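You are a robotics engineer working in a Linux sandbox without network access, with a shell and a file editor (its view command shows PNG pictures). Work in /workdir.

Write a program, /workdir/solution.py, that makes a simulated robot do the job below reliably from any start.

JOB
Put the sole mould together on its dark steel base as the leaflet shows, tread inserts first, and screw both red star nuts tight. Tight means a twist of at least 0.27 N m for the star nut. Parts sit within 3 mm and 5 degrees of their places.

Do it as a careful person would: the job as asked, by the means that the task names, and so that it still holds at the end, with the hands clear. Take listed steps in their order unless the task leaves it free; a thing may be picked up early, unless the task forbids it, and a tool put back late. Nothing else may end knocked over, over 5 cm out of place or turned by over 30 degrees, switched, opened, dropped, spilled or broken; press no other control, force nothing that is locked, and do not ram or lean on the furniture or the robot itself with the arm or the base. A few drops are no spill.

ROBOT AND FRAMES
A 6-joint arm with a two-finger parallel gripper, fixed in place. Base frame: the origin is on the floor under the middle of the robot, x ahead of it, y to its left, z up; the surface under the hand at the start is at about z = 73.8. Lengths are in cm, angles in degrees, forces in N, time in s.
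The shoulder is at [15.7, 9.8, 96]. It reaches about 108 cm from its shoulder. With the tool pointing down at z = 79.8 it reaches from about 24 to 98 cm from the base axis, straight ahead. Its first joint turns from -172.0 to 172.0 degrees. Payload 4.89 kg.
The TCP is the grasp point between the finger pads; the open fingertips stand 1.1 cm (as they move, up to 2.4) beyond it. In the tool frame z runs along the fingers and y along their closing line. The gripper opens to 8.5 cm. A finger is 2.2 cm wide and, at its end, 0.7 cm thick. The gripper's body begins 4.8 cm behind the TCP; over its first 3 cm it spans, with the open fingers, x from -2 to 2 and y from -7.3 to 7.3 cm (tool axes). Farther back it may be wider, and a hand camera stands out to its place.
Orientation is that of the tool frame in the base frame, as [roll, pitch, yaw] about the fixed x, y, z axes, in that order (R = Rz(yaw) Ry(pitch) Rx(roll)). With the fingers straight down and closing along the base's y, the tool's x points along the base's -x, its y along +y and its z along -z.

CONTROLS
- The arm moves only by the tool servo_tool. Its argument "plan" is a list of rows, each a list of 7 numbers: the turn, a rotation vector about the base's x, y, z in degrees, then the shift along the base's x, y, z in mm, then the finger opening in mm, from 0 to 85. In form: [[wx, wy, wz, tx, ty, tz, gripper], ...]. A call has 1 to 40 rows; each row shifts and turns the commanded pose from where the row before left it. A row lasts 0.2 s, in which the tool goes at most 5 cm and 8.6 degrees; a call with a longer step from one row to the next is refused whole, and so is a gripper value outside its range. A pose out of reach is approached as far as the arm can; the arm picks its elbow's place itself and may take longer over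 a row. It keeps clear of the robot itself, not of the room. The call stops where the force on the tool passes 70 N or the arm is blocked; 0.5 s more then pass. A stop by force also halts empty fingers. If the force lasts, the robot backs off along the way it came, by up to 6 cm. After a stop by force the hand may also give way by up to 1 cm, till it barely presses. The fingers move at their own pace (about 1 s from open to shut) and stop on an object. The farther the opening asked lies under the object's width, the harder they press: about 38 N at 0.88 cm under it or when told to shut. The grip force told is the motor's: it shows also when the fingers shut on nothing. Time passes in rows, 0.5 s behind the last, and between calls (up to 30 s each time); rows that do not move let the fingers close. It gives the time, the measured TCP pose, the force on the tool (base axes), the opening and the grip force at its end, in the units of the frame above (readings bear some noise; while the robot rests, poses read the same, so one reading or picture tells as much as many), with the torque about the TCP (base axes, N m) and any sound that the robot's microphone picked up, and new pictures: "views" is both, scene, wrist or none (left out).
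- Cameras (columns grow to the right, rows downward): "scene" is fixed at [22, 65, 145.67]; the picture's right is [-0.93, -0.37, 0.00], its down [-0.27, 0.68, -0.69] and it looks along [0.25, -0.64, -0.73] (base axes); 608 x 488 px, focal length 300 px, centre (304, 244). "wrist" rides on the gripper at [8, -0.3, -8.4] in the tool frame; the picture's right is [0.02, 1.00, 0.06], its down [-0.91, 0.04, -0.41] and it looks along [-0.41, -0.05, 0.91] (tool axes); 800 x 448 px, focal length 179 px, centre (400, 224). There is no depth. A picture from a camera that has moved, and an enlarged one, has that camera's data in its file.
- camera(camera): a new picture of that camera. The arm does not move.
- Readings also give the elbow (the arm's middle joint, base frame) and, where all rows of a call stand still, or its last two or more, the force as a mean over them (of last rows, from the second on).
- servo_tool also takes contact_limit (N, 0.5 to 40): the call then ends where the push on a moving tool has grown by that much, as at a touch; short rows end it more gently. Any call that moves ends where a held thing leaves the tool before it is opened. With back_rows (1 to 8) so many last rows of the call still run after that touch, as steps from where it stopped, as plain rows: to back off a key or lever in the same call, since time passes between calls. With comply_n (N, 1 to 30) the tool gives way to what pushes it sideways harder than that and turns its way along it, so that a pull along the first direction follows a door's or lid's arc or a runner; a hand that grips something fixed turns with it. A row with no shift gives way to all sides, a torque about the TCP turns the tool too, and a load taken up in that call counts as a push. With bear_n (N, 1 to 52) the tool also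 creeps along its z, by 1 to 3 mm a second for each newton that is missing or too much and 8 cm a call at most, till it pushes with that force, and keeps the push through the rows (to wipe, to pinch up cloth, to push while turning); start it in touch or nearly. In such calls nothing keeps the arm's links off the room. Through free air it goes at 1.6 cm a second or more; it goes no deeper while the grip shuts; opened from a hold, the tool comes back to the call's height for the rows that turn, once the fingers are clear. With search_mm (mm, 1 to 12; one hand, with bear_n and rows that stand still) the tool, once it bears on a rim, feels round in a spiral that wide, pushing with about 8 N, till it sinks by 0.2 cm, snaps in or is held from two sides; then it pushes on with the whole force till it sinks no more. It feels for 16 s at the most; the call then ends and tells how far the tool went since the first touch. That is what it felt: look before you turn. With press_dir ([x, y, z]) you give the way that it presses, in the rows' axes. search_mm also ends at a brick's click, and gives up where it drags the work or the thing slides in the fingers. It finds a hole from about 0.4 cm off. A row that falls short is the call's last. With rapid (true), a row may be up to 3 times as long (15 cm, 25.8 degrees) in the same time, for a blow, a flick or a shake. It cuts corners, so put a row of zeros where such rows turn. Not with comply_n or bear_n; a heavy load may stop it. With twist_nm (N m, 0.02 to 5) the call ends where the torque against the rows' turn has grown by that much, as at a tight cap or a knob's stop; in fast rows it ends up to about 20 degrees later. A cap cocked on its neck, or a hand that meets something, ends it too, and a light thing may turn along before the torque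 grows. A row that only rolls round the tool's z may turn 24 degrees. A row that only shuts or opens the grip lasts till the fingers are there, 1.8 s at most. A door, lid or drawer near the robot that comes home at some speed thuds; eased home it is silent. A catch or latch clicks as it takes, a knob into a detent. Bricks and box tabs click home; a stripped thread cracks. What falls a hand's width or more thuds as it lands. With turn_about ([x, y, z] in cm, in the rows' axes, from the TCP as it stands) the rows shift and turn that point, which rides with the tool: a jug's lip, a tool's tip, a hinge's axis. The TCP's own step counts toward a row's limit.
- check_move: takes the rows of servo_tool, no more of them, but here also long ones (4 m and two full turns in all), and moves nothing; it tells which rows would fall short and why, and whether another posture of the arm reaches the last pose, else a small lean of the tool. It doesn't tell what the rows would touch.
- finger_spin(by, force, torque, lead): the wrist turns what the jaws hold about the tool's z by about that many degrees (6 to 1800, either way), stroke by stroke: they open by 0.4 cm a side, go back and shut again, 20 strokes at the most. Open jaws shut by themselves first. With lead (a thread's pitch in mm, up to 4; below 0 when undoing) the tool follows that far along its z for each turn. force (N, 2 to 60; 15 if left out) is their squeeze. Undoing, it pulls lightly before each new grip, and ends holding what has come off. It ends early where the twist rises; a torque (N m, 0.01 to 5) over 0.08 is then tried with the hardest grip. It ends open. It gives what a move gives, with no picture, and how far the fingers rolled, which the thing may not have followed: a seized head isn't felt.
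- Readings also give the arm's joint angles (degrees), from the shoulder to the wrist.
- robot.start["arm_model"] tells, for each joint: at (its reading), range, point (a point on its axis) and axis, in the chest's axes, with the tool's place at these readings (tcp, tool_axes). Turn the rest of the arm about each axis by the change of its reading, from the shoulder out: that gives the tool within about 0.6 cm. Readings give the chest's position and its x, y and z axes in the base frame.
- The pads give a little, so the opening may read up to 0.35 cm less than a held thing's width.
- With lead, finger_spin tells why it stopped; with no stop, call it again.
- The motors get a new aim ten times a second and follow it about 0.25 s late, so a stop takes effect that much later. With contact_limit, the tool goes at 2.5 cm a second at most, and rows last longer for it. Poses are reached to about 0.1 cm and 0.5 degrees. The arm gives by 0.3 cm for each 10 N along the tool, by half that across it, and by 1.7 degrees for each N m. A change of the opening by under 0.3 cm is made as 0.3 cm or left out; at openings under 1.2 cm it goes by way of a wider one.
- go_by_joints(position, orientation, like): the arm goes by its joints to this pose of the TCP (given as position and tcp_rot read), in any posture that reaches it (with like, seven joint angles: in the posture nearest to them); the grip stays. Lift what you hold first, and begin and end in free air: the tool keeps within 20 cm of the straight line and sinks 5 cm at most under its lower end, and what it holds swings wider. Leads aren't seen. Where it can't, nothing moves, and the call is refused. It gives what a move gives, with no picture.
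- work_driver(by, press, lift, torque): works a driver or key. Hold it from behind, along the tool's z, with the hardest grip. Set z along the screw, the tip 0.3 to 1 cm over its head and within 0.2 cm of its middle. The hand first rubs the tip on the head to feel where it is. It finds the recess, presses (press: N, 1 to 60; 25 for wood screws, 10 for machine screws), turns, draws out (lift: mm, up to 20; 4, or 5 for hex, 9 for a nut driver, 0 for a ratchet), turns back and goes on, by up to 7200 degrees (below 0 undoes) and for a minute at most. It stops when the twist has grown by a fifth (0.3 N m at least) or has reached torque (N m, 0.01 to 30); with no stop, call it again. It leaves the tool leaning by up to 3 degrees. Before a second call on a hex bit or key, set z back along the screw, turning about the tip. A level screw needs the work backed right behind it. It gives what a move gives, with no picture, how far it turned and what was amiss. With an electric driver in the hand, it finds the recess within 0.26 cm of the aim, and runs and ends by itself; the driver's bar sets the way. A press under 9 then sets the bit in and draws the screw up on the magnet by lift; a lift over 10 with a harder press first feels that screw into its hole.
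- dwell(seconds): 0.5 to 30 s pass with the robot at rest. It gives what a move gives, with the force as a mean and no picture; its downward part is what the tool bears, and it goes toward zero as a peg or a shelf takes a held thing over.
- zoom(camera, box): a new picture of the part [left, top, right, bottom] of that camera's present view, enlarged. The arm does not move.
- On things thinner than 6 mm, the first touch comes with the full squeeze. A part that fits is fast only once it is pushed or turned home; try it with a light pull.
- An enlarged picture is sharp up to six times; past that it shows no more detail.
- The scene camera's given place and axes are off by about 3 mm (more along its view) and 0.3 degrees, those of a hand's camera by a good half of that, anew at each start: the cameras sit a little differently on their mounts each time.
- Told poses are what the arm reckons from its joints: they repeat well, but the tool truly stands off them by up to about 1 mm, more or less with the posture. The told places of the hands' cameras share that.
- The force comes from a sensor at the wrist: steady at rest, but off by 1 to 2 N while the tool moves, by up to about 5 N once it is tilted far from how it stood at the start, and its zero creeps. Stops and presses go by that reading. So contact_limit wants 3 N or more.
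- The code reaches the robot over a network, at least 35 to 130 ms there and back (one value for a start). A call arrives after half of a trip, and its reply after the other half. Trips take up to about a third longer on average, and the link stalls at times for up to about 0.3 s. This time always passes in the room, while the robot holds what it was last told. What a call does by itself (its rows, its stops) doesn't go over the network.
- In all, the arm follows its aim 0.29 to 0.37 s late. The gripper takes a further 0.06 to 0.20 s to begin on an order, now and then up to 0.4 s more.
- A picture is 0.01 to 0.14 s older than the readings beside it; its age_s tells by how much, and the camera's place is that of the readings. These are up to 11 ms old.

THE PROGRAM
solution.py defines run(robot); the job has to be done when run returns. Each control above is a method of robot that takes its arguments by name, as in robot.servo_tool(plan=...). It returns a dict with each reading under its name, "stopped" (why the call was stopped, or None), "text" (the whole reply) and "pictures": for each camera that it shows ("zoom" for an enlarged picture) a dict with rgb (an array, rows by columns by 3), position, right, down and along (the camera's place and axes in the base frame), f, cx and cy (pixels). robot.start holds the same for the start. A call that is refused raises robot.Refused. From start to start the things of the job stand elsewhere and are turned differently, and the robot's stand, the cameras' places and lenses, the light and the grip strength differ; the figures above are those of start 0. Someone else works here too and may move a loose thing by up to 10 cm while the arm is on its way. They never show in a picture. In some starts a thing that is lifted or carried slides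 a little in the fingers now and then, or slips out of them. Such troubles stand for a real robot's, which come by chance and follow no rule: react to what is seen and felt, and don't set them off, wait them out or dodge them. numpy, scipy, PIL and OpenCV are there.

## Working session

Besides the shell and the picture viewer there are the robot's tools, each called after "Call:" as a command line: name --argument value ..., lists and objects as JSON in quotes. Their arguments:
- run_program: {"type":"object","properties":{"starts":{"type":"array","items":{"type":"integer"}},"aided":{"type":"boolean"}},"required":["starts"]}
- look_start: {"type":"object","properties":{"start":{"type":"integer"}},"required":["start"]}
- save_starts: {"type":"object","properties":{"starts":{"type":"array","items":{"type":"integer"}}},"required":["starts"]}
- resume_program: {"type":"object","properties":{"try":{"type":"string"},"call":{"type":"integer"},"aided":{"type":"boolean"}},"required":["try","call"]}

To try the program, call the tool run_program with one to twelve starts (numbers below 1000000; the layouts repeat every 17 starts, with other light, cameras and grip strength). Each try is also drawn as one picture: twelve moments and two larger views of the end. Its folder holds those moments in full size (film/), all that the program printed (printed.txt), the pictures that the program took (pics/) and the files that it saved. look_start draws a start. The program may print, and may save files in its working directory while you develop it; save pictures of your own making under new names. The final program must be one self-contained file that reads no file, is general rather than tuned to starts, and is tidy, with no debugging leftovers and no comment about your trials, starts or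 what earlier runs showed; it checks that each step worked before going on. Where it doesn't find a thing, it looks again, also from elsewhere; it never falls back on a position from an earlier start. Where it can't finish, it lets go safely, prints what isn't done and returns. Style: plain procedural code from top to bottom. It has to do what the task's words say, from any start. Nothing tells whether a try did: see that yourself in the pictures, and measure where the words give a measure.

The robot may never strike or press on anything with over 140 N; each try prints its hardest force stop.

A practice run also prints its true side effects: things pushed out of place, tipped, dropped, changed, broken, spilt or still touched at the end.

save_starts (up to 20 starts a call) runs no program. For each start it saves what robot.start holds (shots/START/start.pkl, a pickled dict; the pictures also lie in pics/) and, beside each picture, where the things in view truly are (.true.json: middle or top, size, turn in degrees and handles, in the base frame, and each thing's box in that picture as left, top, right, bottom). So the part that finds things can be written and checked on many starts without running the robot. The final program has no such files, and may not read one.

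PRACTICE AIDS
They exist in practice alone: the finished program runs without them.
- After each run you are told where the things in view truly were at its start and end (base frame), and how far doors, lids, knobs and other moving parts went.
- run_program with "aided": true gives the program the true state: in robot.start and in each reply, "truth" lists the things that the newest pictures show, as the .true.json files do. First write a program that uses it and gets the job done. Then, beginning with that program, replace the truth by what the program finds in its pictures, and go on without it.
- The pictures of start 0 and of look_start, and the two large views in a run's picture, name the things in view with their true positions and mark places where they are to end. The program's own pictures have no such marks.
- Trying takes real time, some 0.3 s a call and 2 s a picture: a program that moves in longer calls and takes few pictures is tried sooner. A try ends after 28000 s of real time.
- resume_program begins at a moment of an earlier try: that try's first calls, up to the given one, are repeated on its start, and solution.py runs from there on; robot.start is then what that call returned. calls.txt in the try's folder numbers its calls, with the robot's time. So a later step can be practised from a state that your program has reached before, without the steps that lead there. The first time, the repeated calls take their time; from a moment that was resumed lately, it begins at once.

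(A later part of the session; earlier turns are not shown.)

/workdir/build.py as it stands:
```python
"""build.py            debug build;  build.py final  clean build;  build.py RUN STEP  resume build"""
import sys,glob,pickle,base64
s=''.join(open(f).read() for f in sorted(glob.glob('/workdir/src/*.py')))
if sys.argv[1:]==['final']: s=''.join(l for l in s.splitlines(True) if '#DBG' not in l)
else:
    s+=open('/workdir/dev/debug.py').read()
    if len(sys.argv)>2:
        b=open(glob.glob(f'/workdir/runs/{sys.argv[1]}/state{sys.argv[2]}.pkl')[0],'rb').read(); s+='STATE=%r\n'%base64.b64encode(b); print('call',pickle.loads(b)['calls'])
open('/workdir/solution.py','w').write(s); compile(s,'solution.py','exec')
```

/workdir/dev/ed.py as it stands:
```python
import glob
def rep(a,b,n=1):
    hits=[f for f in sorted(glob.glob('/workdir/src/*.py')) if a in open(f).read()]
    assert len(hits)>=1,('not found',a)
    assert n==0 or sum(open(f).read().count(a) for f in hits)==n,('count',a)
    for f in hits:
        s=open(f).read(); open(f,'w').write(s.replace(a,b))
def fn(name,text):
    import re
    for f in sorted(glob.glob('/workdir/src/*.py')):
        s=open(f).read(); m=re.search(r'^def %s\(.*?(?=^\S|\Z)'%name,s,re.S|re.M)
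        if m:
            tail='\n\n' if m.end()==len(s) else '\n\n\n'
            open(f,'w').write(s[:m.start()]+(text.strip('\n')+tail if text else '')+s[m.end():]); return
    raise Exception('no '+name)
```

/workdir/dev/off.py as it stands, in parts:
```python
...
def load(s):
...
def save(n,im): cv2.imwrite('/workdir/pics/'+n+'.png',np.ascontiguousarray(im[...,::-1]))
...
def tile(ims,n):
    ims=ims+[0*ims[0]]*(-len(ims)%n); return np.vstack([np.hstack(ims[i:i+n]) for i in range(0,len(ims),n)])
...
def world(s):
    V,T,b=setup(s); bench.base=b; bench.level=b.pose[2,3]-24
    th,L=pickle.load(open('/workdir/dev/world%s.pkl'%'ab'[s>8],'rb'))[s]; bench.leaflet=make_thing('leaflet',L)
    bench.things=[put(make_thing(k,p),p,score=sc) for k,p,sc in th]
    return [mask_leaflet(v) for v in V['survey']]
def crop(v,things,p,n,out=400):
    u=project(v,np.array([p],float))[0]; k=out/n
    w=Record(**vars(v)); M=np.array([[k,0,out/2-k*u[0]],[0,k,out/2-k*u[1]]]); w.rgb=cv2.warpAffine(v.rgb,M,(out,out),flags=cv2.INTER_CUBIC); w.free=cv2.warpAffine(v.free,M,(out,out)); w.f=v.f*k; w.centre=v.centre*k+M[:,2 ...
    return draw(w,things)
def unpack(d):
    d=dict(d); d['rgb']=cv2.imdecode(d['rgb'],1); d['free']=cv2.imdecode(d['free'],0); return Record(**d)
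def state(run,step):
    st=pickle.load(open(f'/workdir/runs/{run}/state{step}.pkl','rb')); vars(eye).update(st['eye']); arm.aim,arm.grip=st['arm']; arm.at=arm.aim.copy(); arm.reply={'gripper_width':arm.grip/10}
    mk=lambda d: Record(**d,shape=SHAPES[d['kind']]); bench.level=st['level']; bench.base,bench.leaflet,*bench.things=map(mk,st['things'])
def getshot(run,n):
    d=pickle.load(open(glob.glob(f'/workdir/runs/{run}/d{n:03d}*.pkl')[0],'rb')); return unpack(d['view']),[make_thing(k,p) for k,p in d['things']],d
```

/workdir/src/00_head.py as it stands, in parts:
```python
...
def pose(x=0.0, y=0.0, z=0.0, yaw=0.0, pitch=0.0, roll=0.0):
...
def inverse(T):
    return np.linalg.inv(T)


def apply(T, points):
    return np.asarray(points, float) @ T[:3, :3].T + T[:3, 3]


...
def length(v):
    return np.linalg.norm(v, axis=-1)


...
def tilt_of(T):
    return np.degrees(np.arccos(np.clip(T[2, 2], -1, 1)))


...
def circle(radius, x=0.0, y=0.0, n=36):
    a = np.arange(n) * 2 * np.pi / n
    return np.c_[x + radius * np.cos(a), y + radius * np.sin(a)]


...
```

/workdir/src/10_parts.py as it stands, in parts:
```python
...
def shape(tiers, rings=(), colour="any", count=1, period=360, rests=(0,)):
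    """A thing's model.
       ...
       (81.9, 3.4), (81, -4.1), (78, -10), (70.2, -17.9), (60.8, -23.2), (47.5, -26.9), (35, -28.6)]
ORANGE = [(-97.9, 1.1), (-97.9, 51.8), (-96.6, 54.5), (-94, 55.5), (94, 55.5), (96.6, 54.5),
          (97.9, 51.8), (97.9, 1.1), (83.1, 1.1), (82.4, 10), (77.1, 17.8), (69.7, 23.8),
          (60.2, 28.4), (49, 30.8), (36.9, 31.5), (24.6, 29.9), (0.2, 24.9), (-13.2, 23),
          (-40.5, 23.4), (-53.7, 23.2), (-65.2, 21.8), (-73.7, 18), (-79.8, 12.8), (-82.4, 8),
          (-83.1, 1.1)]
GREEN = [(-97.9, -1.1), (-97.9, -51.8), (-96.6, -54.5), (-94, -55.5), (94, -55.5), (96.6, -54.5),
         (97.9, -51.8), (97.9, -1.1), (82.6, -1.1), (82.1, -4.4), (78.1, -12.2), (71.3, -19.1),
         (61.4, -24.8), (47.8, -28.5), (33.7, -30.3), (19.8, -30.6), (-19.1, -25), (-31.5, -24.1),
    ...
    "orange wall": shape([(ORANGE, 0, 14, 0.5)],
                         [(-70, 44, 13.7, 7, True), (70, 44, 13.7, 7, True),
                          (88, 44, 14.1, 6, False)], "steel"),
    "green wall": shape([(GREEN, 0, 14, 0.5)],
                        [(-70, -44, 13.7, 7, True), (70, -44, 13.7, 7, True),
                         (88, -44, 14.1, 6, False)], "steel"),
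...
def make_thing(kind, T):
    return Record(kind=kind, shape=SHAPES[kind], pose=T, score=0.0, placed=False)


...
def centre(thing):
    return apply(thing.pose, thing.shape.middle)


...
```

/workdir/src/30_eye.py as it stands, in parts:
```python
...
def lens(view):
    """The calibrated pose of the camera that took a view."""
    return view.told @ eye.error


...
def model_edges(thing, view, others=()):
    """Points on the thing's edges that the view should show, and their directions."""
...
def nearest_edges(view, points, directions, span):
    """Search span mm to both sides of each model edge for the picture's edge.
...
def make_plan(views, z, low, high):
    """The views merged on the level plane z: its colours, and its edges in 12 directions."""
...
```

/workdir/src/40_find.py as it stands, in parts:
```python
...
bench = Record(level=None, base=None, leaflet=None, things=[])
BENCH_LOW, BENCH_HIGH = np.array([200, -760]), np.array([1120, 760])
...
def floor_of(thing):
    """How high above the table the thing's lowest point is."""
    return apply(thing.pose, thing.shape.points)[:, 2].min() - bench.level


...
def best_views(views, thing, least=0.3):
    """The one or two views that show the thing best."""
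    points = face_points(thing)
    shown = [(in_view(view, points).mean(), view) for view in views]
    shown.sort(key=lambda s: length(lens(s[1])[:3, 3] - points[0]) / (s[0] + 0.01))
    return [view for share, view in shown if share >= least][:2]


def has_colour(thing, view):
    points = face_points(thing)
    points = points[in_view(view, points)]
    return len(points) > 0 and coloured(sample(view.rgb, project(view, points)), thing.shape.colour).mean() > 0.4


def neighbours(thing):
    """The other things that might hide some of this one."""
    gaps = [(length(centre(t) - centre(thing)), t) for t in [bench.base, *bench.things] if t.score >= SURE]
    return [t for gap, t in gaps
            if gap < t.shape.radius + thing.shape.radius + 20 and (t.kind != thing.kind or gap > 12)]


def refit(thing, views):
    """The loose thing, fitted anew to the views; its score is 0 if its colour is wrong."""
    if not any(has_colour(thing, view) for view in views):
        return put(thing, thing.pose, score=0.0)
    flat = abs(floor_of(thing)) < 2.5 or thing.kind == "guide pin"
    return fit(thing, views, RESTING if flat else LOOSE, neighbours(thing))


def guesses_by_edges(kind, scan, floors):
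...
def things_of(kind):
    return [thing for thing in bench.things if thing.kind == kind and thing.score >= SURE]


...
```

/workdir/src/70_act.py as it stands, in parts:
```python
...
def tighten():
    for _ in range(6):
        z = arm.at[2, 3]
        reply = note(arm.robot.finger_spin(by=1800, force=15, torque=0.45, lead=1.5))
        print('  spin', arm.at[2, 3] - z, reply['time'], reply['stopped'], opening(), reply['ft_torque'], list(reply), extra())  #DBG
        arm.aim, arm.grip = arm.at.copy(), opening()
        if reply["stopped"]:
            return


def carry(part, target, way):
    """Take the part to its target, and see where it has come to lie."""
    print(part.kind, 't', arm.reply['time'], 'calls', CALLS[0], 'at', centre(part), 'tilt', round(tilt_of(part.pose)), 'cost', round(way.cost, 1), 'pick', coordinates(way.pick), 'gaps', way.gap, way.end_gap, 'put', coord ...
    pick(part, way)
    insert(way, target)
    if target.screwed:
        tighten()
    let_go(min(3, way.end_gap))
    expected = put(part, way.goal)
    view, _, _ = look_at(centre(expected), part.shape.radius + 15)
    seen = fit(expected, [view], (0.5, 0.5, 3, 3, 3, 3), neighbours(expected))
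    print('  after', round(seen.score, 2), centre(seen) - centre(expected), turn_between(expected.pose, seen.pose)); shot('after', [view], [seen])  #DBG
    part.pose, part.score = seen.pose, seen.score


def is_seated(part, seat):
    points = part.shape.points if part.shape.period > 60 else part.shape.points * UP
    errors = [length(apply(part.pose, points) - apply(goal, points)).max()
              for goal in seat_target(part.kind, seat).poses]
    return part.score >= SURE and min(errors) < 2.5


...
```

View /workdir/pics/a.png

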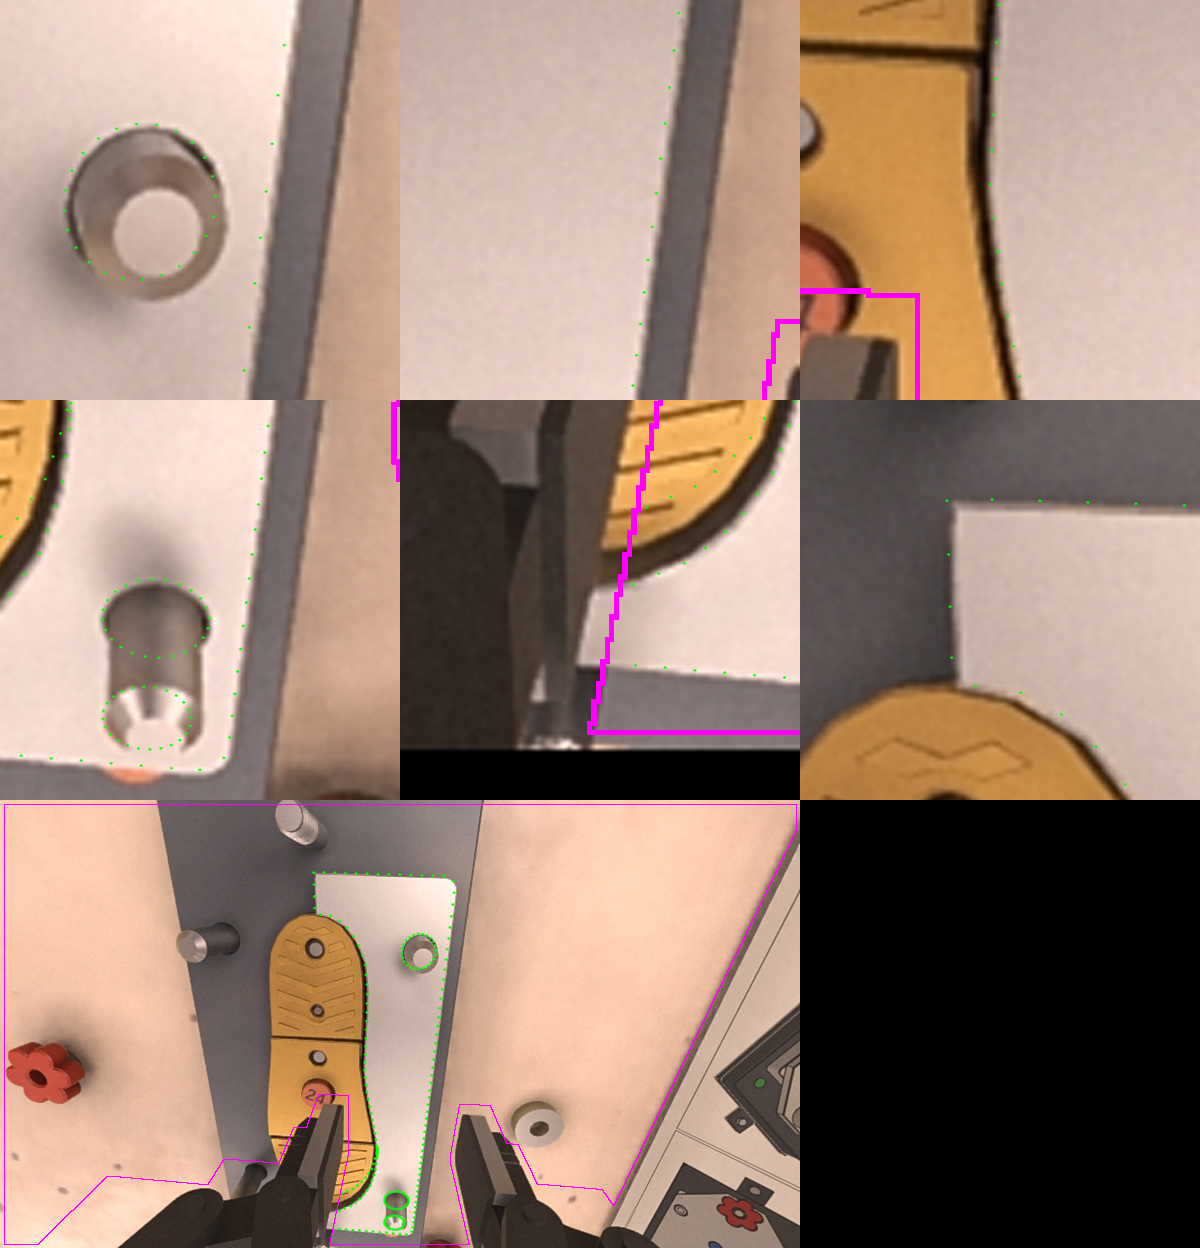

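```bash
cd /workdir/dev && python - <<'E'
from off import *
TT=pickle.load(open('truth.pkl','rb'))
seen=set()
for t in TT[0]:
    if t['kind'] not in seen:
        seen.add(t['kind']); print(t['kind'],{k:v for k,v in t.items() if k in('size','sizes','half')})
E
cat > t11.py <<'E'
from off import *
# residuals of outline by view, for resting (pick) views
for run in ('013_start12','013_start9'):
    state(run,8)
    for n in (24,):
        v,th,d=getshot(run,n); w=th[0]
        P,D=model_edges(w,v); off,ways,found=nearest_edges(v,P,D,1.5)
        p=apply(inverse(w.pose),P); wy=ways@w.pose[:3,:3]
        print(run,w.kind,apply(inverse(w.pose),lens(v)[:3,3]),floor_of(w))
        for a,b,c,f in list(zip(p,wy,off,found))[::4]:
            if f: print(a.round(1),(b*c).round(2))
E
python t11.py | head -110
```

```text
toe insert {'size': [4.7, 5.9, 0.9]}
waist insert {'size': [5.9, 5.9, 0.9]}
heel insert {'size': [5.5, 4.5, 0.9]}
size slug {'size': [1.6, 1.6, 1.3]}
green wall {'size': [19.6, 5.5, 1.4]}
orange wall {'size': [19.6, 5.5, 1.4]}
top plate {'size': [25.4, 11.2, 2.4]}
guide pin {'size': [1.2, 1.2, 5.0]}
sprue bush {'size': [2.4, 2.4, 3.2]}
collar {'size': [2.8, 2.8, 0.9]}
vent pin {'size': [1.4, 1.4, 2.0]}
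star nut {'size': [4.0, 3.7, 2.1]}
013_start12 orange wall [-91.59  33.61 168.42] 0.2093927725247795
[-82.9   3.2  13.5] [-0.24  0.02 -0.02]
[-75.   16.9  13.5] [ 0.15 -0.18  0.04]
[-59.5  22.5  13.5] [-0.03  0.23 -0.02]
[-42.9  23.4  13.5] [-0.    0.22 -0.02]
[-26.2  23.2  13.5] [-0.   -0.18  0.01]
[-9.6 23.5 13.5] [ 0.   -0.03  0.  ]
[ 6.8 26.3 13.5] [ 0.02 -0.09  0.02]
[23.2 29.6 13.5] [ 0.01 -0.03  0.01]
[39.7 31.3 13.5] [-0.01 -0.22 -0.01]
[56.2 29.3 13.5] [-0.06 -0.27 -0.05]
[71.3 22.5 13.5] [-0.19 -0.24 -0.19]
[82.3 10.2 13.5] [-0.24 -0.17 -0.25]
[90.6  1.1 13.5] [ 0.   -0.03  0.01]
[86.9 55.5 13.5] [0.   0.04 0.01]
[70.2 55.5 13.5] [0.   0.14 0.02]
[53.6 55.5 13.5] [0.   0.07 0.01]
[36.9 55.5 13.5] [-0.    0.14  0.02]
[20.2 55.5 13.5] [0.   0.16 0.02]
[ 3.5 55.5 13.5] [-0.    0.1   0.01]
[-13.1  55.5  13.5] [0.   0.14 0.02]
[-29.8  55.5  13.5] [ 0.   -0.01 -0.  ]
[-46.5  55.5  13.5] [0.   0.13 0.02]
[-63.2  55.5  13.5] [0.   0.03 0.  ]
[-79.8  55.5  13.5] [0. 0. 0.]
[-96.3  54.6  13.5] [ 0.11 -0.28 -0.04]
[-97.9  38.4  13.5] [-0.1 -0.   0. ]
[-97.9  21.7  13.5] [ 0.07  0.   -0.  ]
[-97.9   5.1  13.5] [ 0.06  0.   -0.  ]
[-85.2   1.1  13.5] [ 0.   -0.5   0.11]
[97.4 14.6 14. ] [-0.01  0.   -0.01]
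[97.4 31.3 14. ] [-0.02 -0.   -0.02]
[97.4 48.  14. ] [-0.01 -0.   -0.01]
[52.1 30.1  0. ] [0.16 0.72 0.12]
[67.8 24.7  0. ] [-0.03 -0.06 -0.02]
[79.9 13.6 -0. ] [-1.01 -0.69 -0.95]
[39.7 31.3  5.5] [-0.01 -0.54 -0.  ]
[39.7 31.3 11.5] [-0.   -0.15  0.  ]
[-63.1  44.9  13.7] [-0.44 -0.04 -0.08]
[-67.3  50.4  13.7] [-0.13 -0.29 -0.05]
[-74.2  49.5  13.7] [ 0.12 -0.18 -0.  ]
[-76.9  43.1  13.7] [-0.01 -0.   -0.  ]
[-72.7  37.6  13.7] [0.04 0.09 0.01]
[-65.8  38.5  13.7] [-0.38  0.54 -0.05]
[76.9 44.9 13.7] [-0.29 -0.03 -0.32]
[72.7 50.4 13.7] [-0.16 -0.34 -0.21]
[65.8 49.5 13.7] [ 0.16 -0.23  0.14]
[63.1 43.1 13.7] [0.18 0.02 0.18]
[67.3 37.6 13.7] [0.1  0.22 0.11]
[74.2 38.5 13.7] [-0.19  0.28 -0.2 ]
[93.9 44.8 14.1] [-0.09 -0.01 -0.11]
[90.3 49.5 14.1] [-0.08 -0.17 -0.11]
[84.4 48.7 14.1] [ 0.06 -0.08  0.06]
[82.1 43.2 14.1] [-0. -0. -0.]
[85.7 38.5 14.1] [0.06 0.13 0.07]
[91.6 39.3 14.1] [-0.15  0.22 -0.17]
013_start9 orange wall [-97.34  37.28 169.97] -0.3294215694155582
[-82.9   3.2  13.5] [-0.25  0.03 -0.03]
[-75.   16.9  13.5] [ 0.21 -0.25  0.06]
[-59.5  22.5  13.5] [ 0.05 -0.37  0.05]
[-42.9  23.4  13.5] [ 0.   -0.18  0.02]
[-26.2  23.2  13.5] [-0.01 -0.6   0.05]
[-9.6 23.5 13.5] [ 0.06 -0.39  0.07]
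[ 6.8 26.3 13.5] [ 0.04 -0.18  0.04]
[23.2 29.6 13.5] [ 0.05 -0.22  0.05]
[39.7 31.3 13.5] [-0.01 -0.25 -0.  ]
[56.2 29.3 13.5] [-0.1  -0.46 -0.07]
[71.3 22.5 13.5] [-0.43 -0.53 -0.41]
[82.3 10.2 13.5] [0.34 0.23 0.35]
[90.6  1.1 13.5] [ 0.    0.31 -0.07]
[86.9 55.5 13.5] [-0.   -0.06 -0.01]
[70.2 55.5 13.5] [0.   0.08 0.01]
[53.6 55.5 13.5] [0.   0.17 0.02]
[36.9 55.5 13.5] [0.   0.39 0.05]
[20.2 55.5 13.5] [-0.    0.26  0.03]
[ 3.5 55.5 13.5] [0.   0.29 0.03]
[-13.1  55.5  13.5] [0.   0.14 0.02]
[-29.8  55.5  13.5] [0.   0.1  0.01]
[-46.5  55.5  13.5] [0.   0.22 0.03]
[-63.2  55.5  13.5] [-0.    0.18  0.02]
[-79.8  55.5  13.5] [0.   0.24 0.03]
[-96.3  54.6  13.5] [ 0.12 -0.31 -0.03]
[-97.9  38.4  13.5] [ 0.2 -0.  -0. ]
[-97.9  21.7  13.5] [ 0.03  0.   -0.  ]
[-97.9   5.1  13.5] [ 0.12 -0.   -0.  ]
[-85.2   1.1  13.5] [ 0.    0.13 -0.03]
[97.4 14.6 14. ] [-0.17  0.   -0.21]
[97.4 31.3 14. ] [-0.07 -0.   -0.08]
[97.4 48.  14. ] [ 0.4 -0.   0.5]
[56.2 29.3  0. ] [0.2  0.91 0.13]
[71.3 22.5 -0. ] [-0.01 -0.01 -0.01]
[82.3 10.2 -0. ] [0.1  0.07 0.1 ]
[39.7 31.3 10. ] [-0.01 -0.31 -0.  ]
[-63.1  44.9  13.7] [-0.1  -0.01 -0.02]
[-67.3  50.4  13.7] [-0.01 -0.02 -0.  ]
[-74.2  49.5  13.7] [-0.02  0.03 -0.  ]
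[-76.9  43.1  13.7] [-0.12 -0.01 -0.02]
[-72.7  37.6  13.7] [0.   0.01 0.  ]
[-65.8  38.5  13.7] [-0.04  0.06 -0.01]
[76.9 44.9 13.7] [-0.46 -0.04 -0.51]
[72.7 50.4 13.7] [-0.29 -0.62 -0.37]
[65.8 49.5 13.7] [ 0.06 -0.09  0.06]
[63.1 43.1 13.7] [0.1  0.01 0.11]
[67.3 37.6 13.7] [0.11 0.24 0.12]
[74.2 38.5 13.7] [-0.4   0.57 -0.43]
[93.9 44.8 14.1] [-0.11 -0.01 -0.14]
[90.3 49.5 14.1] [-0.12 -0.25 -0.16]
[84.4 48.7 14.1] [ 0.02 -0.02  0.02]
[82.1 43.2 14.1] [0.11 0.01 0.12]
[85.7 38.5 14.1] [0.16 0.35 0.19]
```

```bash
cd /workdir/dev && python - <<'E'
from ed import *
rep('''ORANGE = [(-97.9, 1.1), (-97.9, 51.8), (-96.6, 54.5), (-94, 55.5), (94, 55.5), (96.6, 54.5),
          (97.9, 51.8), (97.9, 1.1), (83.1, 1.1), (82.4, 10), (77.1, 17.8), (69.7, 23.8),
          (60.2, 28.4), (49, 30.8), (36.9, 31.5), (24.6, 29.9), (0.2, 24.9), (-13.2, 23),
          (-40.5, 23.4), (-53.7, 23.2), (-65.2, 21.8), (-73.7, 18), (-79.8, 12.8), (-82.4, 8),
          (-83.1, 1.1)]
GREEN = [(-97.9, -1.1), (-97.9, -51.8), (-96.6, -54.5), (-94, -55.5), (94, -55.5), (96.6, -54.5),
         (97.9, -51.8), (97.9, -1.1), (82.6, -1.1)''','''ORANGE = [(-98, 1.1), (-98, 52), (-96.8, 54.8), (-94, 55.9), (94, 55.9), (96.8, 54.8),
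          (98, 52), (98, 1.1), (83.1, 1.1), (82.4, 10), (77.1, 17.8), (69.7, 23.8),
          (60.2, 28.4), (49, 30.8), (36.9, 31.5), (24.6, 29.9), (0.2, 24.9), (-13.2, 23),
          (-40.5, 23.4), (-53.7, 23.2), (-65.2, 21.8), (-73.7, 18), (-79.8, 12.8), (-82.4, 8),
          (-83.1, 1.1)]
GREEN = [(-98, -1.1), (-98, -52), (-96.8, -54.8), (-94, -55.9), (94, -55.9), (96.8, -54.8),
         (98, -52), (98, -1.1), (82.6, -1.1)''')
rep('(-70, 44, 13.7, 7, True), (70, 44, 13.7, 7, True)','(-70, 44, 13.7, 6.8, True), (70, 44, 13.7, 6.8, True)')
rep('(-70, -44, 13.7, 7, True), (70, -44, 13.7, 7, True)','(-70, -44, 13.7, 6.8, True), (70, -44, 13.7, 6.8, True)')
rep('(0.5, 0.5, 3, 3, 3, 3), neighbours(expected))','(3, 3, 0.01, 0.01, 0.01, 3), neighbours(expected))')
rep('min(errors) < 2.5','min(errors) < 2')
E
cd .. && python build.py 013_start12 8
```

```text
call 186
```

Call:
resume_program --try "013_start12" --call 186

```text
start 12: the program ran to its end; ended at 818 s after 221 calls; force stops 0; side effects: none; picture: runs/014_start12/film.png
truly, at the start (base frame, cm): toe tread insert middle [79.2, 1.4, 73.5], turned 13.0 degrees; waist tread insert middle [89.3, 39.7, 73.5], turned -156.0 degrees; heel tread insert middle [69.8, 37.8, 73.5], turned -171.0 degrees; copper size slug middle [88.2, -38.2, 73.7], turned -48.0 degrees; green dotted mould wall middle [96.3, 24.2, 73.7], turned -113.0 degrees; orange dotted mould wall middle [66.2, -43.2, 73.7], turned -116.0 degrees; mould top plate middle [48.7, -45.8, 74.2], turned -110.0 degrees; guide pin middle [85.1, 29.3, 75.9], turned 174.0 degrees; guide pin middle [84.5, 24.4, 75.9], turned 174.0 degrees; vent pin middle [83.4, 7.0, 74.0], turned 59.0 degrees; sprue bush middle [50.2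, 9.9, 74.6], turned 108.0 degrees; clamp collar middle [78.7, -13.1, 73.5], turned -16.0 degrees; guide pin middle [83.0, -34.8, 75.9], turned 174.0 degrees; guide pin middle [82.5, -39.8, 75.9], turned 174.0 degrees; vent pin middle [59.7, -28.1, 74.0], turned -121.0 degrees; clamp collar middle [61.2, 15.5, 73.5], turned -179.0 degrees
truly, at the end (base frame, cm): green dotted mould wall middle [63.5, -8.0, 76.2], turned -96.0 degrees; mould top plate middle [66.3, -8.3, 78.2], turned -96.0 degrees; sprue bush middle [66.3, -8.3, 78.9], turned 85.0 degrees; clamp collar middle [65.1, -19.3, 78.5], turned -37.0 degrees; guide pin middle [70.0, -15.8, 76.1], turned 175.0 degrees; guide pin middle [61.2, -14.8, 76.1], turned -172.0 degrees; vent pin middle [65.7, -13.5, 78.1], turned -158.0 degrees; star nut middle [67.5, 2.7, 79.5], turned 95.0 degrees; star nut middle [53.9, -29.1, 74.1], turned -45.0 degrees
, 'time', 'position', 'tcp_rot', 'contact_force', 'mean force', 'ft_torque', 'gripper_width', 'grip_force', 'joint angles', 'elbow', 'chest position', 'chest axes', 'fingers rolled', 'strokes', 'pictures'] ['fingers rolled: 1060.0', 'strokes: 7']
  spin -3.2000000000000455 731.4 None 54.1 [0.0, -0.05, 0.02] ['stopped', 'text', 'time', 'position', 'tcp_rot', 'contact_force', 'mean force', 'ft_torque', 'gripper_width', 'grip_force', 'joint angles', 'elbow', 'chest position', 'chest axes', 'fingers rolled', 'strokes', 'pictures'] ['fingers rolled: 900.0', 'strokes: 6']
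  spin -0.09999999999990905 767.2 the twist at the wrist rose to the torque asked for 54.5 [0.03, -0.06, 0.01] ['stopped', 'text', 'time', 'position', 'tcp_rot', 'contact_force', 'mean force', 'ft_torque', 'gripper_width', 'grip_force', 'joint angles', 'elbow', 'chest position', 'chest axes', 'fingers rolled', 'strokes', 'pictures'] ['fingers rolled: 107.0', 'strokes: 4', 'stopped: the twist at the wrist rose to the torque asked for']
  after 0.36 [ 0.33 -0.02  0.  ] [-0.   -0.   -4.94]
star nut t 770.4 calls 373 at [ 729.46 -248.41  744.74] tilt 0 cost 3.0 pick [ 729.46 -248.4   761.22  -11.66   -0.      0.  ] gaps 6 6 put [ 468.34 -383.46  761.6   -60.     -0.     -0.  ]
  close look 0.92 [0.08 0.07 0.24] [-0.   -0.   -0.12]
  at pick [-0.33 -0.3   0.46] [-0.29  0.06  0.38] [-0.6, 0.2, 0.2]
  gripped 36.3 of 36.3 46.2 [-0.5, 0.0, 0.7]
  lifted 36.3 [-0.2, 0.0, -0.8] [0.0, -0.05, 0.01]
  hold 0.9 [ 0.01 -0.11  0.45] [-0.01 -0.49  0.6 ] 36.3
  over [0.01 0.11 2.02] [ 0.15 -0.04  0.1 ] [-0.2, -0.4, 0.1] 789.5
  down [ 0.11  0.21 -0.48] drop 0 [-0.6, -0.3, 0.7] [0.04, -0.08, 0.02] None 791.2
  after 0.93 [-0.29  0.47  0.  ] [-0.   -0.   -0.02]
star nut t 794.5 calls 388 at [ 468.05 -382.99  745.12] tilt 0 cost 2.8 pick [ 468.04 -382.99  761.6   -60.02   -0.     -0.  ] gaps 6 6 put [ 539.09 -290.76  761.6   -45.      0.      0.  ]
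  close look 0.89 [0.   0.23 0.1 ] [-0.   -0.    0.07]
  at pick [0.41 0.41 0.2 ] [0.09 0.05 0.14] [-0.6, -0.4, -0.2]
  gripped 36.3 of 36.3 46.8 [-0.2, -0.2, 0.5]
  lifted 36.3 [-0.6, -0.1, -1.1] [0.01, -0.1, 0.0]
  hold 0.91 [-0.6  -0.26  0.37] [-0.01 -0.57  0.09] 36.3
  over [0.75 0.15 2.62] [ 0.03 -0.13  0.21] [-0.3, -0.1, -0.7] 813.7
  down [ 0.55  0.25 -0.18] drop 0 [-0.8, 0.4, 0.4] [-0.08, -0.13, 0.03] None 815.3
  after 0.9 [ 0.14 -0.06  0.  ] [-0.   -0.    0.19]
Stopped: it could not be put in its seat. Not done: star nut, star nut
END calls 407 real 662 cpu 11
```

```bash
cd /workdir && sed -i "s/, list(reply), extra())/, extra())/" src/70_act.py && cut -c1-200 runs/014_start12/printed.txt | sed "s/\['stopped'.*//" | head -120 | grep -v "close look\|at pick\|lifted"
```

```text
== step 8 calls 186 real 172 cpu 0
orange wall t 309.4 calls 186 at [ 670.93 -433.4   737.24] tilt 0 cost 6.1 pick [ 678.61 -423.32  758.08 -116.31   -0.      0.  ] gaps 6 6 put [703.82 -72.72 781.95 -96.39  -0.    -0.  ]
  gripped 33.6 of 32.9 51.9 [0.0, -0.4, 0.3]
  hold 0.86 [ 0.71 -0.25  0.11] [-0.03 -0.09  0.23] 33.6
  over [ 0.64 -0.74 34.1 ] [ 0.29 -0.16  0.05] [-0.8, -0.1, -2.7] 331.9
  down [ 0.54 -1.04  5.9 ] drop 5.0 [0.0, -0.9, 0.4] [0.26, 0.05, 0.05] None 335.9
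  after 0.91 [ 0.1  -1.11  0.  ] [-0.   -0.   -0.05]
== step 9 calls 205 real 194 cpu 1
green wall t 339.0 calls 205 at [955.52 245.67 737.14] tilt 0 cost 9.5 pick [ 938.75  222.27  758.54 -113.24   -0.      0.  ] gaps 6 6 put [ 617.13 -105.28  782.52  -96.39   -0.      0.  ]
  gripped 26.0 of 25.7 49.5 [-0.7, -0.2, 0.4]
  hold 0.93 [ 0.07  0.03 -0.01] [-0.   -0.28  0.26] 26.0
  over [ 0.03  0.81 34.49] [-0.08  0.01 -0.07] [-0.2, -0.1, -2.8] 362.8
  down [-0.07  0.01  4.49] drop 5.0 [0.1, 0.1, -2.0] [-0.1, 0.01, 0.02] None 367.1
  after 0.88 [-1.22  0.1  -0.  ] [ 0.   -0.    0.24]
== step 10 calls 225 real 219 cpu 1
top plate t 370.1 calls 225 at [ 487.26 -457.4   733.73] tilt 0 cost 3.4 pick [ 487.27 -457.41  761.97 -109.75   -0.      0.  ] gaps 6 6 put [662.94 -83.24 800.36 -96.39  -0.01   0.01]
  gripped 28.1 of 28.0 51.6 [0.4, -0.1, 2.1]
  hold 0.84 [ 0.17 -0.35 -0.37] [-0.05 -0.26  0.23] 28.1
  over [ 0.06 -0.33 28.59] [ 0.23 -0.17 -0.15] [-0.1, 0.1, -10.3] 393.2
  down [-0.34 -0.33  0.49] drop 0.0 [-0.1, -0.1, -10.1] [-0.08, -0.01, 0.03] None 397.3
  after 0.81 [-0.27 -0.63 -0.  ] [-0.    0.   -0.12]
== step 11 calls 246 real 244 cpu 2
  examine [(np.float64(0.99), 0, np.float64(-0.1)), (np.float64(0.61), 90, np.float64(-0.1)), (np.float64(0.55), 90, np.float64(0.1)), (np.float64(0.54), 90, np.float64(0.0)), (np.float64(0.54), 90, n
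vent pin t 408.4 calls 251 at [833.93  69.96 743.99] tilt 0 cost 3.7 pick [833.93  69.96 762.28  -0.02  -0.     0.  ] gaps 6 6 put [668.73 -31.57 800.41 -81.39  -0.     0.  ]
  gripped 13.6 of 13.9 40.8 [-0.4, -0.3, 0.6]
  hold 0.96 [-0.39 -0.21  0.16] [-0.   -1.05 -0.  ] 13.6
  over [ 0.1   0.04 10.56] [-0.25 -0.04 -0.  ] [-0.1, 0.3, 0.1] 429.2
  down [-0.4   0.34  0.06] drop 0.5 [0.3, -0.1, 0.4] [0.0, -0.01, 0.02] None 431.4
  after 1.0 [-0.29  0.4   0.  ] [-0.   -0.   -0.04]
== step 12 calls 270 real 271 cpu 3
  examine [(np.float64(1.0), 0, np.float64(0.3)), (np.float64(0.66), 90, np.float64(-0.3)), (np.float64(0.64), 90, np.float64(0.1)), (np.float64(0.63), 90, np.float64(-0.1)), (np.float64(0.63), 90, np
vent pin t 442.3 calls 275 at [ 597.06 -281.22  744.37] tilt 0 cost 3.6 pick [ 597.06 -281.22  762.66  -44.95   -0.      0.  ] gaps 6 6 put [ 657.16 -134.92  800.41  -81.39   -0.     -0.  ]
  gripped 13.6 of 13.9 42.5 [-0.3, -0.2, 0.2]
  hold 0.95 [ 0.   -0.11  0.14] [-0.   -1.13 -0.  ] 13.6
  over [-0.17 -0.17 10.39] [-0.07  0.29 -0.09] [0.2, 0.2, -0.3] 462.1
  down [ 0.03 -0.17  0.19] drop 0.5 [0.0, 0.1, 0.3] [-0.03, -0.01, 0.01] None 464.3
  after 1.0 [-0.2 -0.4  0. ] [-0.   -0.   -0.05]
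== step 13 calls 294 real 294 cpu 5
sprue bush t 467.4 calls 294 at [501.96  98.75 757.43] tilt 0 cost 3.5 pick [501.96  98.75 776.93   0.03   0.     0.  ] gaps 6 6 put [662.94 -83.24 816.61 -21.39  -0.    -0.  ]
  gripped 23.9 of 23.9 44.9 [0.1, 0.4, 0.7]
  hold 0.9 [-0.26 -0.23  0.45] [-0.08 -1.5  -0.  ] 23.9
  over [ 0.13 -0.2  24.74] [ 0.02  0.1  -0.  ] [-0.4, -0.3, -0.8] 486.2
  down [ 0.83 -0.    2.64] drop 0.0 [0.1, -0.9, 5.0] [-0.06, -0.07, 0.02] None 489.8
  search [-0.17  0.3   0.74] [-1.6, -1.7, 8.3] [0.04, -0.01, 0.08] None 506.6 ['the tool went since the first touch: [-0.12, 0.03, -0.18]']
  after 1.0 [ 0.07 -0.34  0.  ] [ 0.   -0.    0.01]
== step 14 calls 312 real 416 cpu 6
collar t 511.6 calls 312 at [611.37 154.95 735.13] tilt 0 cost 3.9 pick [611.37 154.95 755.38   0.01  -0.     0.  ] gaps 6 6 put [675.29  27.07 800.86  -6.39  -0.    -0.  ]
  gripped 28.1 of 27.9 44.5 [0.0, 0.0, 0.5]
  hold 1.0 [-0.14 -0.61  0.45] [-0.03 -0.06 -0.  ] 28.1
  over [-0.06  0.06 20.22] [-0.18 -0.04  0.  ] [-0.5, 0.2, -0.3] 528.8
  down [0.04 0.26 0.32] drop 0 [-0.1, 0.2, 1.8] [-0.03, -0.03, 0.02] None 532.0
  after 0.91 [0.2 0.2 0. ] [ 0.   -0.   -0.02]
== step 15 calls 328 real 435 cpu 6
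collar t 535.7 calls 328 at [ 786.38 -130.44  734.74] tilt 0 cost 3.9 pick [ 786.38 -130.44  754.99  -15.07   -0.     -0.  ] gaps 6 6 put [ 650.59 -193.55  800.87  -36.39   -0.     -0.  ]
  gripped 28.1 of 27.9 46.3 [-0.2, -0.2, 0.7]
  hold 0.99 [ 0.16 -0.37 -0.02] [-0.02  0.02  0.  ] 28.1
  over [-0.6  -0.13 20.82] [-0.33  0.02 -0.  ] [-0.2, 0.0, -0.5] 556.3
  down [0.   0.27 0.42] drop 0 [-1.1, 0.1, 3.5] [0.08, -0.05, 0.03] None 559.5
  after 0.97 [ 0.34 -0.06  0.  ] [-0.   -0.    0.01]
== step 16 calls 348 real 458 cpu 7
star nut t 562.6 calls 348 at [491.54 -77.78 745.43] tilt 0 cost 3.0 pick [491.54 -77.77 761.91  -4.86  -0.    -0.  ] gaps 6 6 put [675.29  27.08 816.6   -6.39  -0.    -0.  ]
  gripped 36.3 of 36.3 44.0 [-0.3, 0.2, 0.8]
  hold 0.94 [-0.32 -0.3   0.63] [-0.01 -0.3   0.42] 36.3
  over [-0.72 -0.42 11.55] [ 0.1  -0.11 -0.03] [-0.1, -0.2, -0.8] 583.2
  down [-0.12 -0.12  8.15] drop 0 [-0.2, -0.3, -0.2] [0.03, -0.09, 0.05] stopped in row 7: th 585.1
   !! stopped 366 stopped in row 3: it sank and bears again, or is held from two sides; the commanded pose is now the measured one
  search [-0.32 -0.12  8.15] [-0.2, -0.9, 0.7] [0.01, -0.04, 0.01] stopped in row 3: it sank and bears again, or is held from two sides; the commanded pose is now the measured one 597.4 ['the tool wen
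  spin -2.7000000000000455 666.7 None 54.1 [0.0, -0.08, 0.03] 
  spin -3.2000000000000455 731.4 None 54.1 [0.0, -0.05, 0.02] 
  spin -0.09999999999990905 767.2 the twist at the wrist rose to the torque asked for 54.5 [0.03, -0.06, 0.01] 
  after 0.36 [ 0.33 -0.02  0.  ] [-0.   -0.   -4.94]
star nut t 770.4 calls 373 at [ 729.46 -248.41  744.74] tilt 0 cost 3.0 pick [ 729.46 -248.4   761.22  -11.66   -0.      0.  ] gaps 6 6 put [ 468.34 -383.46  761.6   -60.     -0.     -0.  ]
  gripped 36.3 of 36.3 46.2 [-0.5, 0.0, 0.7]
  hold 0.9 [ 0.01 -0.11  0.45] [-0.01 -0.49  0.6 ] 36.3
  over [0.01 0.11 2.02] [ 0.15 -0.04  0.1 ] [-0.2, -0.4, 0.1] 789.5
  down [ 0.11  0.21 -0.48] drop 0 [-0.6, -0.3, 0.7] [0.04, -0.08, 0.02] None 791.2
  after 0.93 [-0.29  0.47  0.  ] [-0.   -0.   -0.02]
star nut t 794.5 calls 388 at [ 468.05 -382.99  745.12] tilt 0 cost 2.8 pick [ 468.04 -382.99  761.6   -60.02   -0.     -0.  ] gaps 6 6 put [ 539.09 -290.76  761.6   -45.      0.      0.  ]
  gripped 36.3 of 36.3 46.8 [-0.2, -0.2, 0.5]
  hold 0.91 [-0.6  -0.26  0.37] [-0.01 -0.57  0.09] 36.3
  over [0.75 0.15 2.62] [ 0.03 -0.13  0.21] [-0.3, -0.1, -0.7] 813.7
  down [ 0.55  0.25 -0.18] drop 0 [-0.8, 0.4, 0.4] [-0.08, -0.13, 0.03] None 815.3
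  after 0.9 [ 0.14 -0.06  0.  ] [-0.   -0.    0.19]
Stopped: it could not be put in its seat. Not done: star nut, star nut
END calls 407 real 662 cpu 11
```

View /workdir/runs/014_start12/film.png

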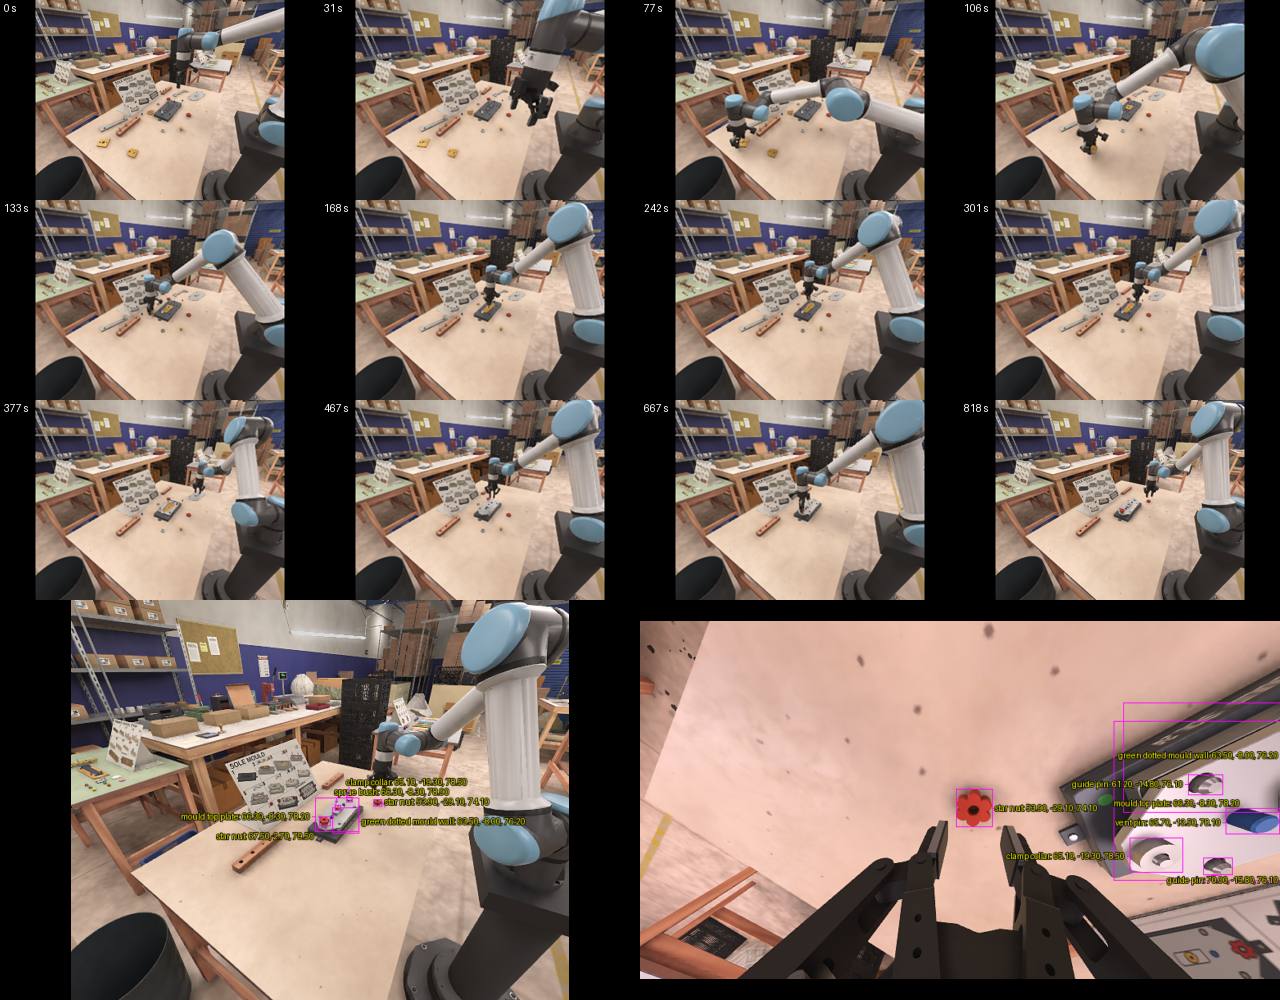

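```bash
cd /workdir/dev
cat > t12.py <<'E'
from off import *
ims=[]
for s,kind in ((8,'orange wall'),(15,'vent pin'),(7,'vent pin'),(4,'vent pin'),(0,'heel insert'),(10,'star nut')):
    V=world(s); ts=things_of(kind)
    t=max(ts,key=lambda t:tilt_of(t.pose)+abs(floor_of(t))+length(centre(t)[:2])/1000)
    v=best_views(V,t)[0]; d=length(lens(v)[:3,3]-centre(t))
    ims.append(crop(v,[t],centre(t),v.f/d*(2*t.shape.radius+90)))
    print(s,kind,centre(t),floor_of(t),tilt_of(t.pose))
save('a',tile(ims,3))
E
python t12.py
```

```text
8 orange wall [645.28 387.51 744.96] 0.15071460183332874 0.005770735151080056
15 vent pin [630.74 170.04 750.71] 0.15090648909040283 89.99993225807967
7 vent pin [657.9  240.19 762.5 ] 5.699838112832708 1.035061083645665
4 vent pin [ 701.84 -214.67  768.98] 14.134588792566205 3.863372234273004
0 heel insert [941.17 258.02 741.75] -0.003971420091943401 0.0009740464771484671
10 star nut [1011.47 -250.41  745.43] -0.07706384599418925 0.0010856462950206626
```

View /workdir/pics/a.png

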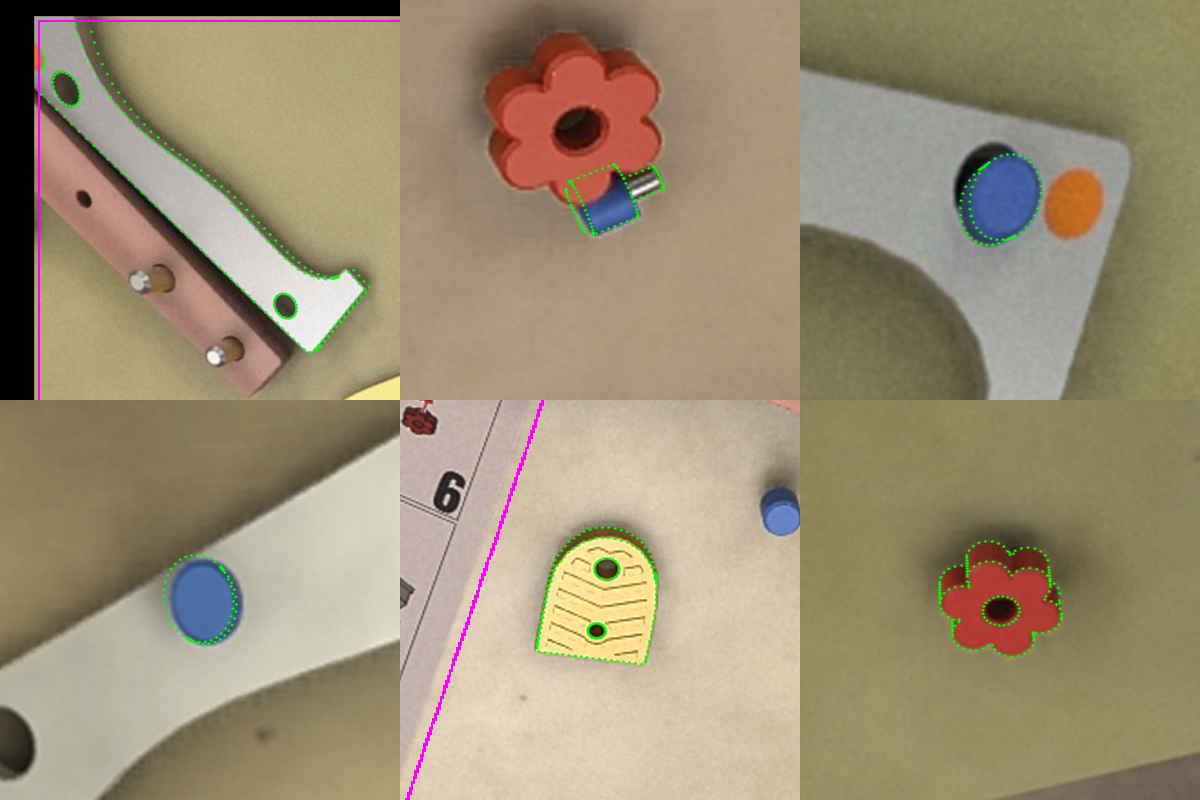

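```bash
cd /workdir/dev && cat > t13.py <<'E'
from off import *
run=sys.argv[1]; state(run,0)
V=[unpack(d) for d in pickle.load(open(sorted(glob.glob(f'/workdir/runs/{run}/survey*.pkl'))[0],'rb'))]
plan=make_plan(V,bench.level+8,np.array([100,-850]),np.array([1200,850]))
im=plan.rgb.copy()
for t in bench.things: cv2.circle(im,tuple((centre(t)[:2]-plan.low).astype(int).tolist()),4,(0,255,0),-1)
save('a',cv2.resize(np.ascontiguousarray(im.transpose(1,0,2)[::-1,::-1]),None,fx=.7,fy=.7,interpolation=cv2.INTER_AREA))
if len(sys.argv)>2:
    scan=Record(views=V,low=BENCH_LOW,high=BENCH_HIGH,plans={})
    for sh,T in guesses_by_edges(sys.argv[2],scan,[0])[:4]:
        t=make_thing(sys.argv[2],T); bv=best_views(V,t); print(sh,centre(t),len(bv),[has_colour(t,v) for v in bv],refit(t,bv).score)
E
python t13.py 013_start9 "top plate"
```

```text
(no output)
```

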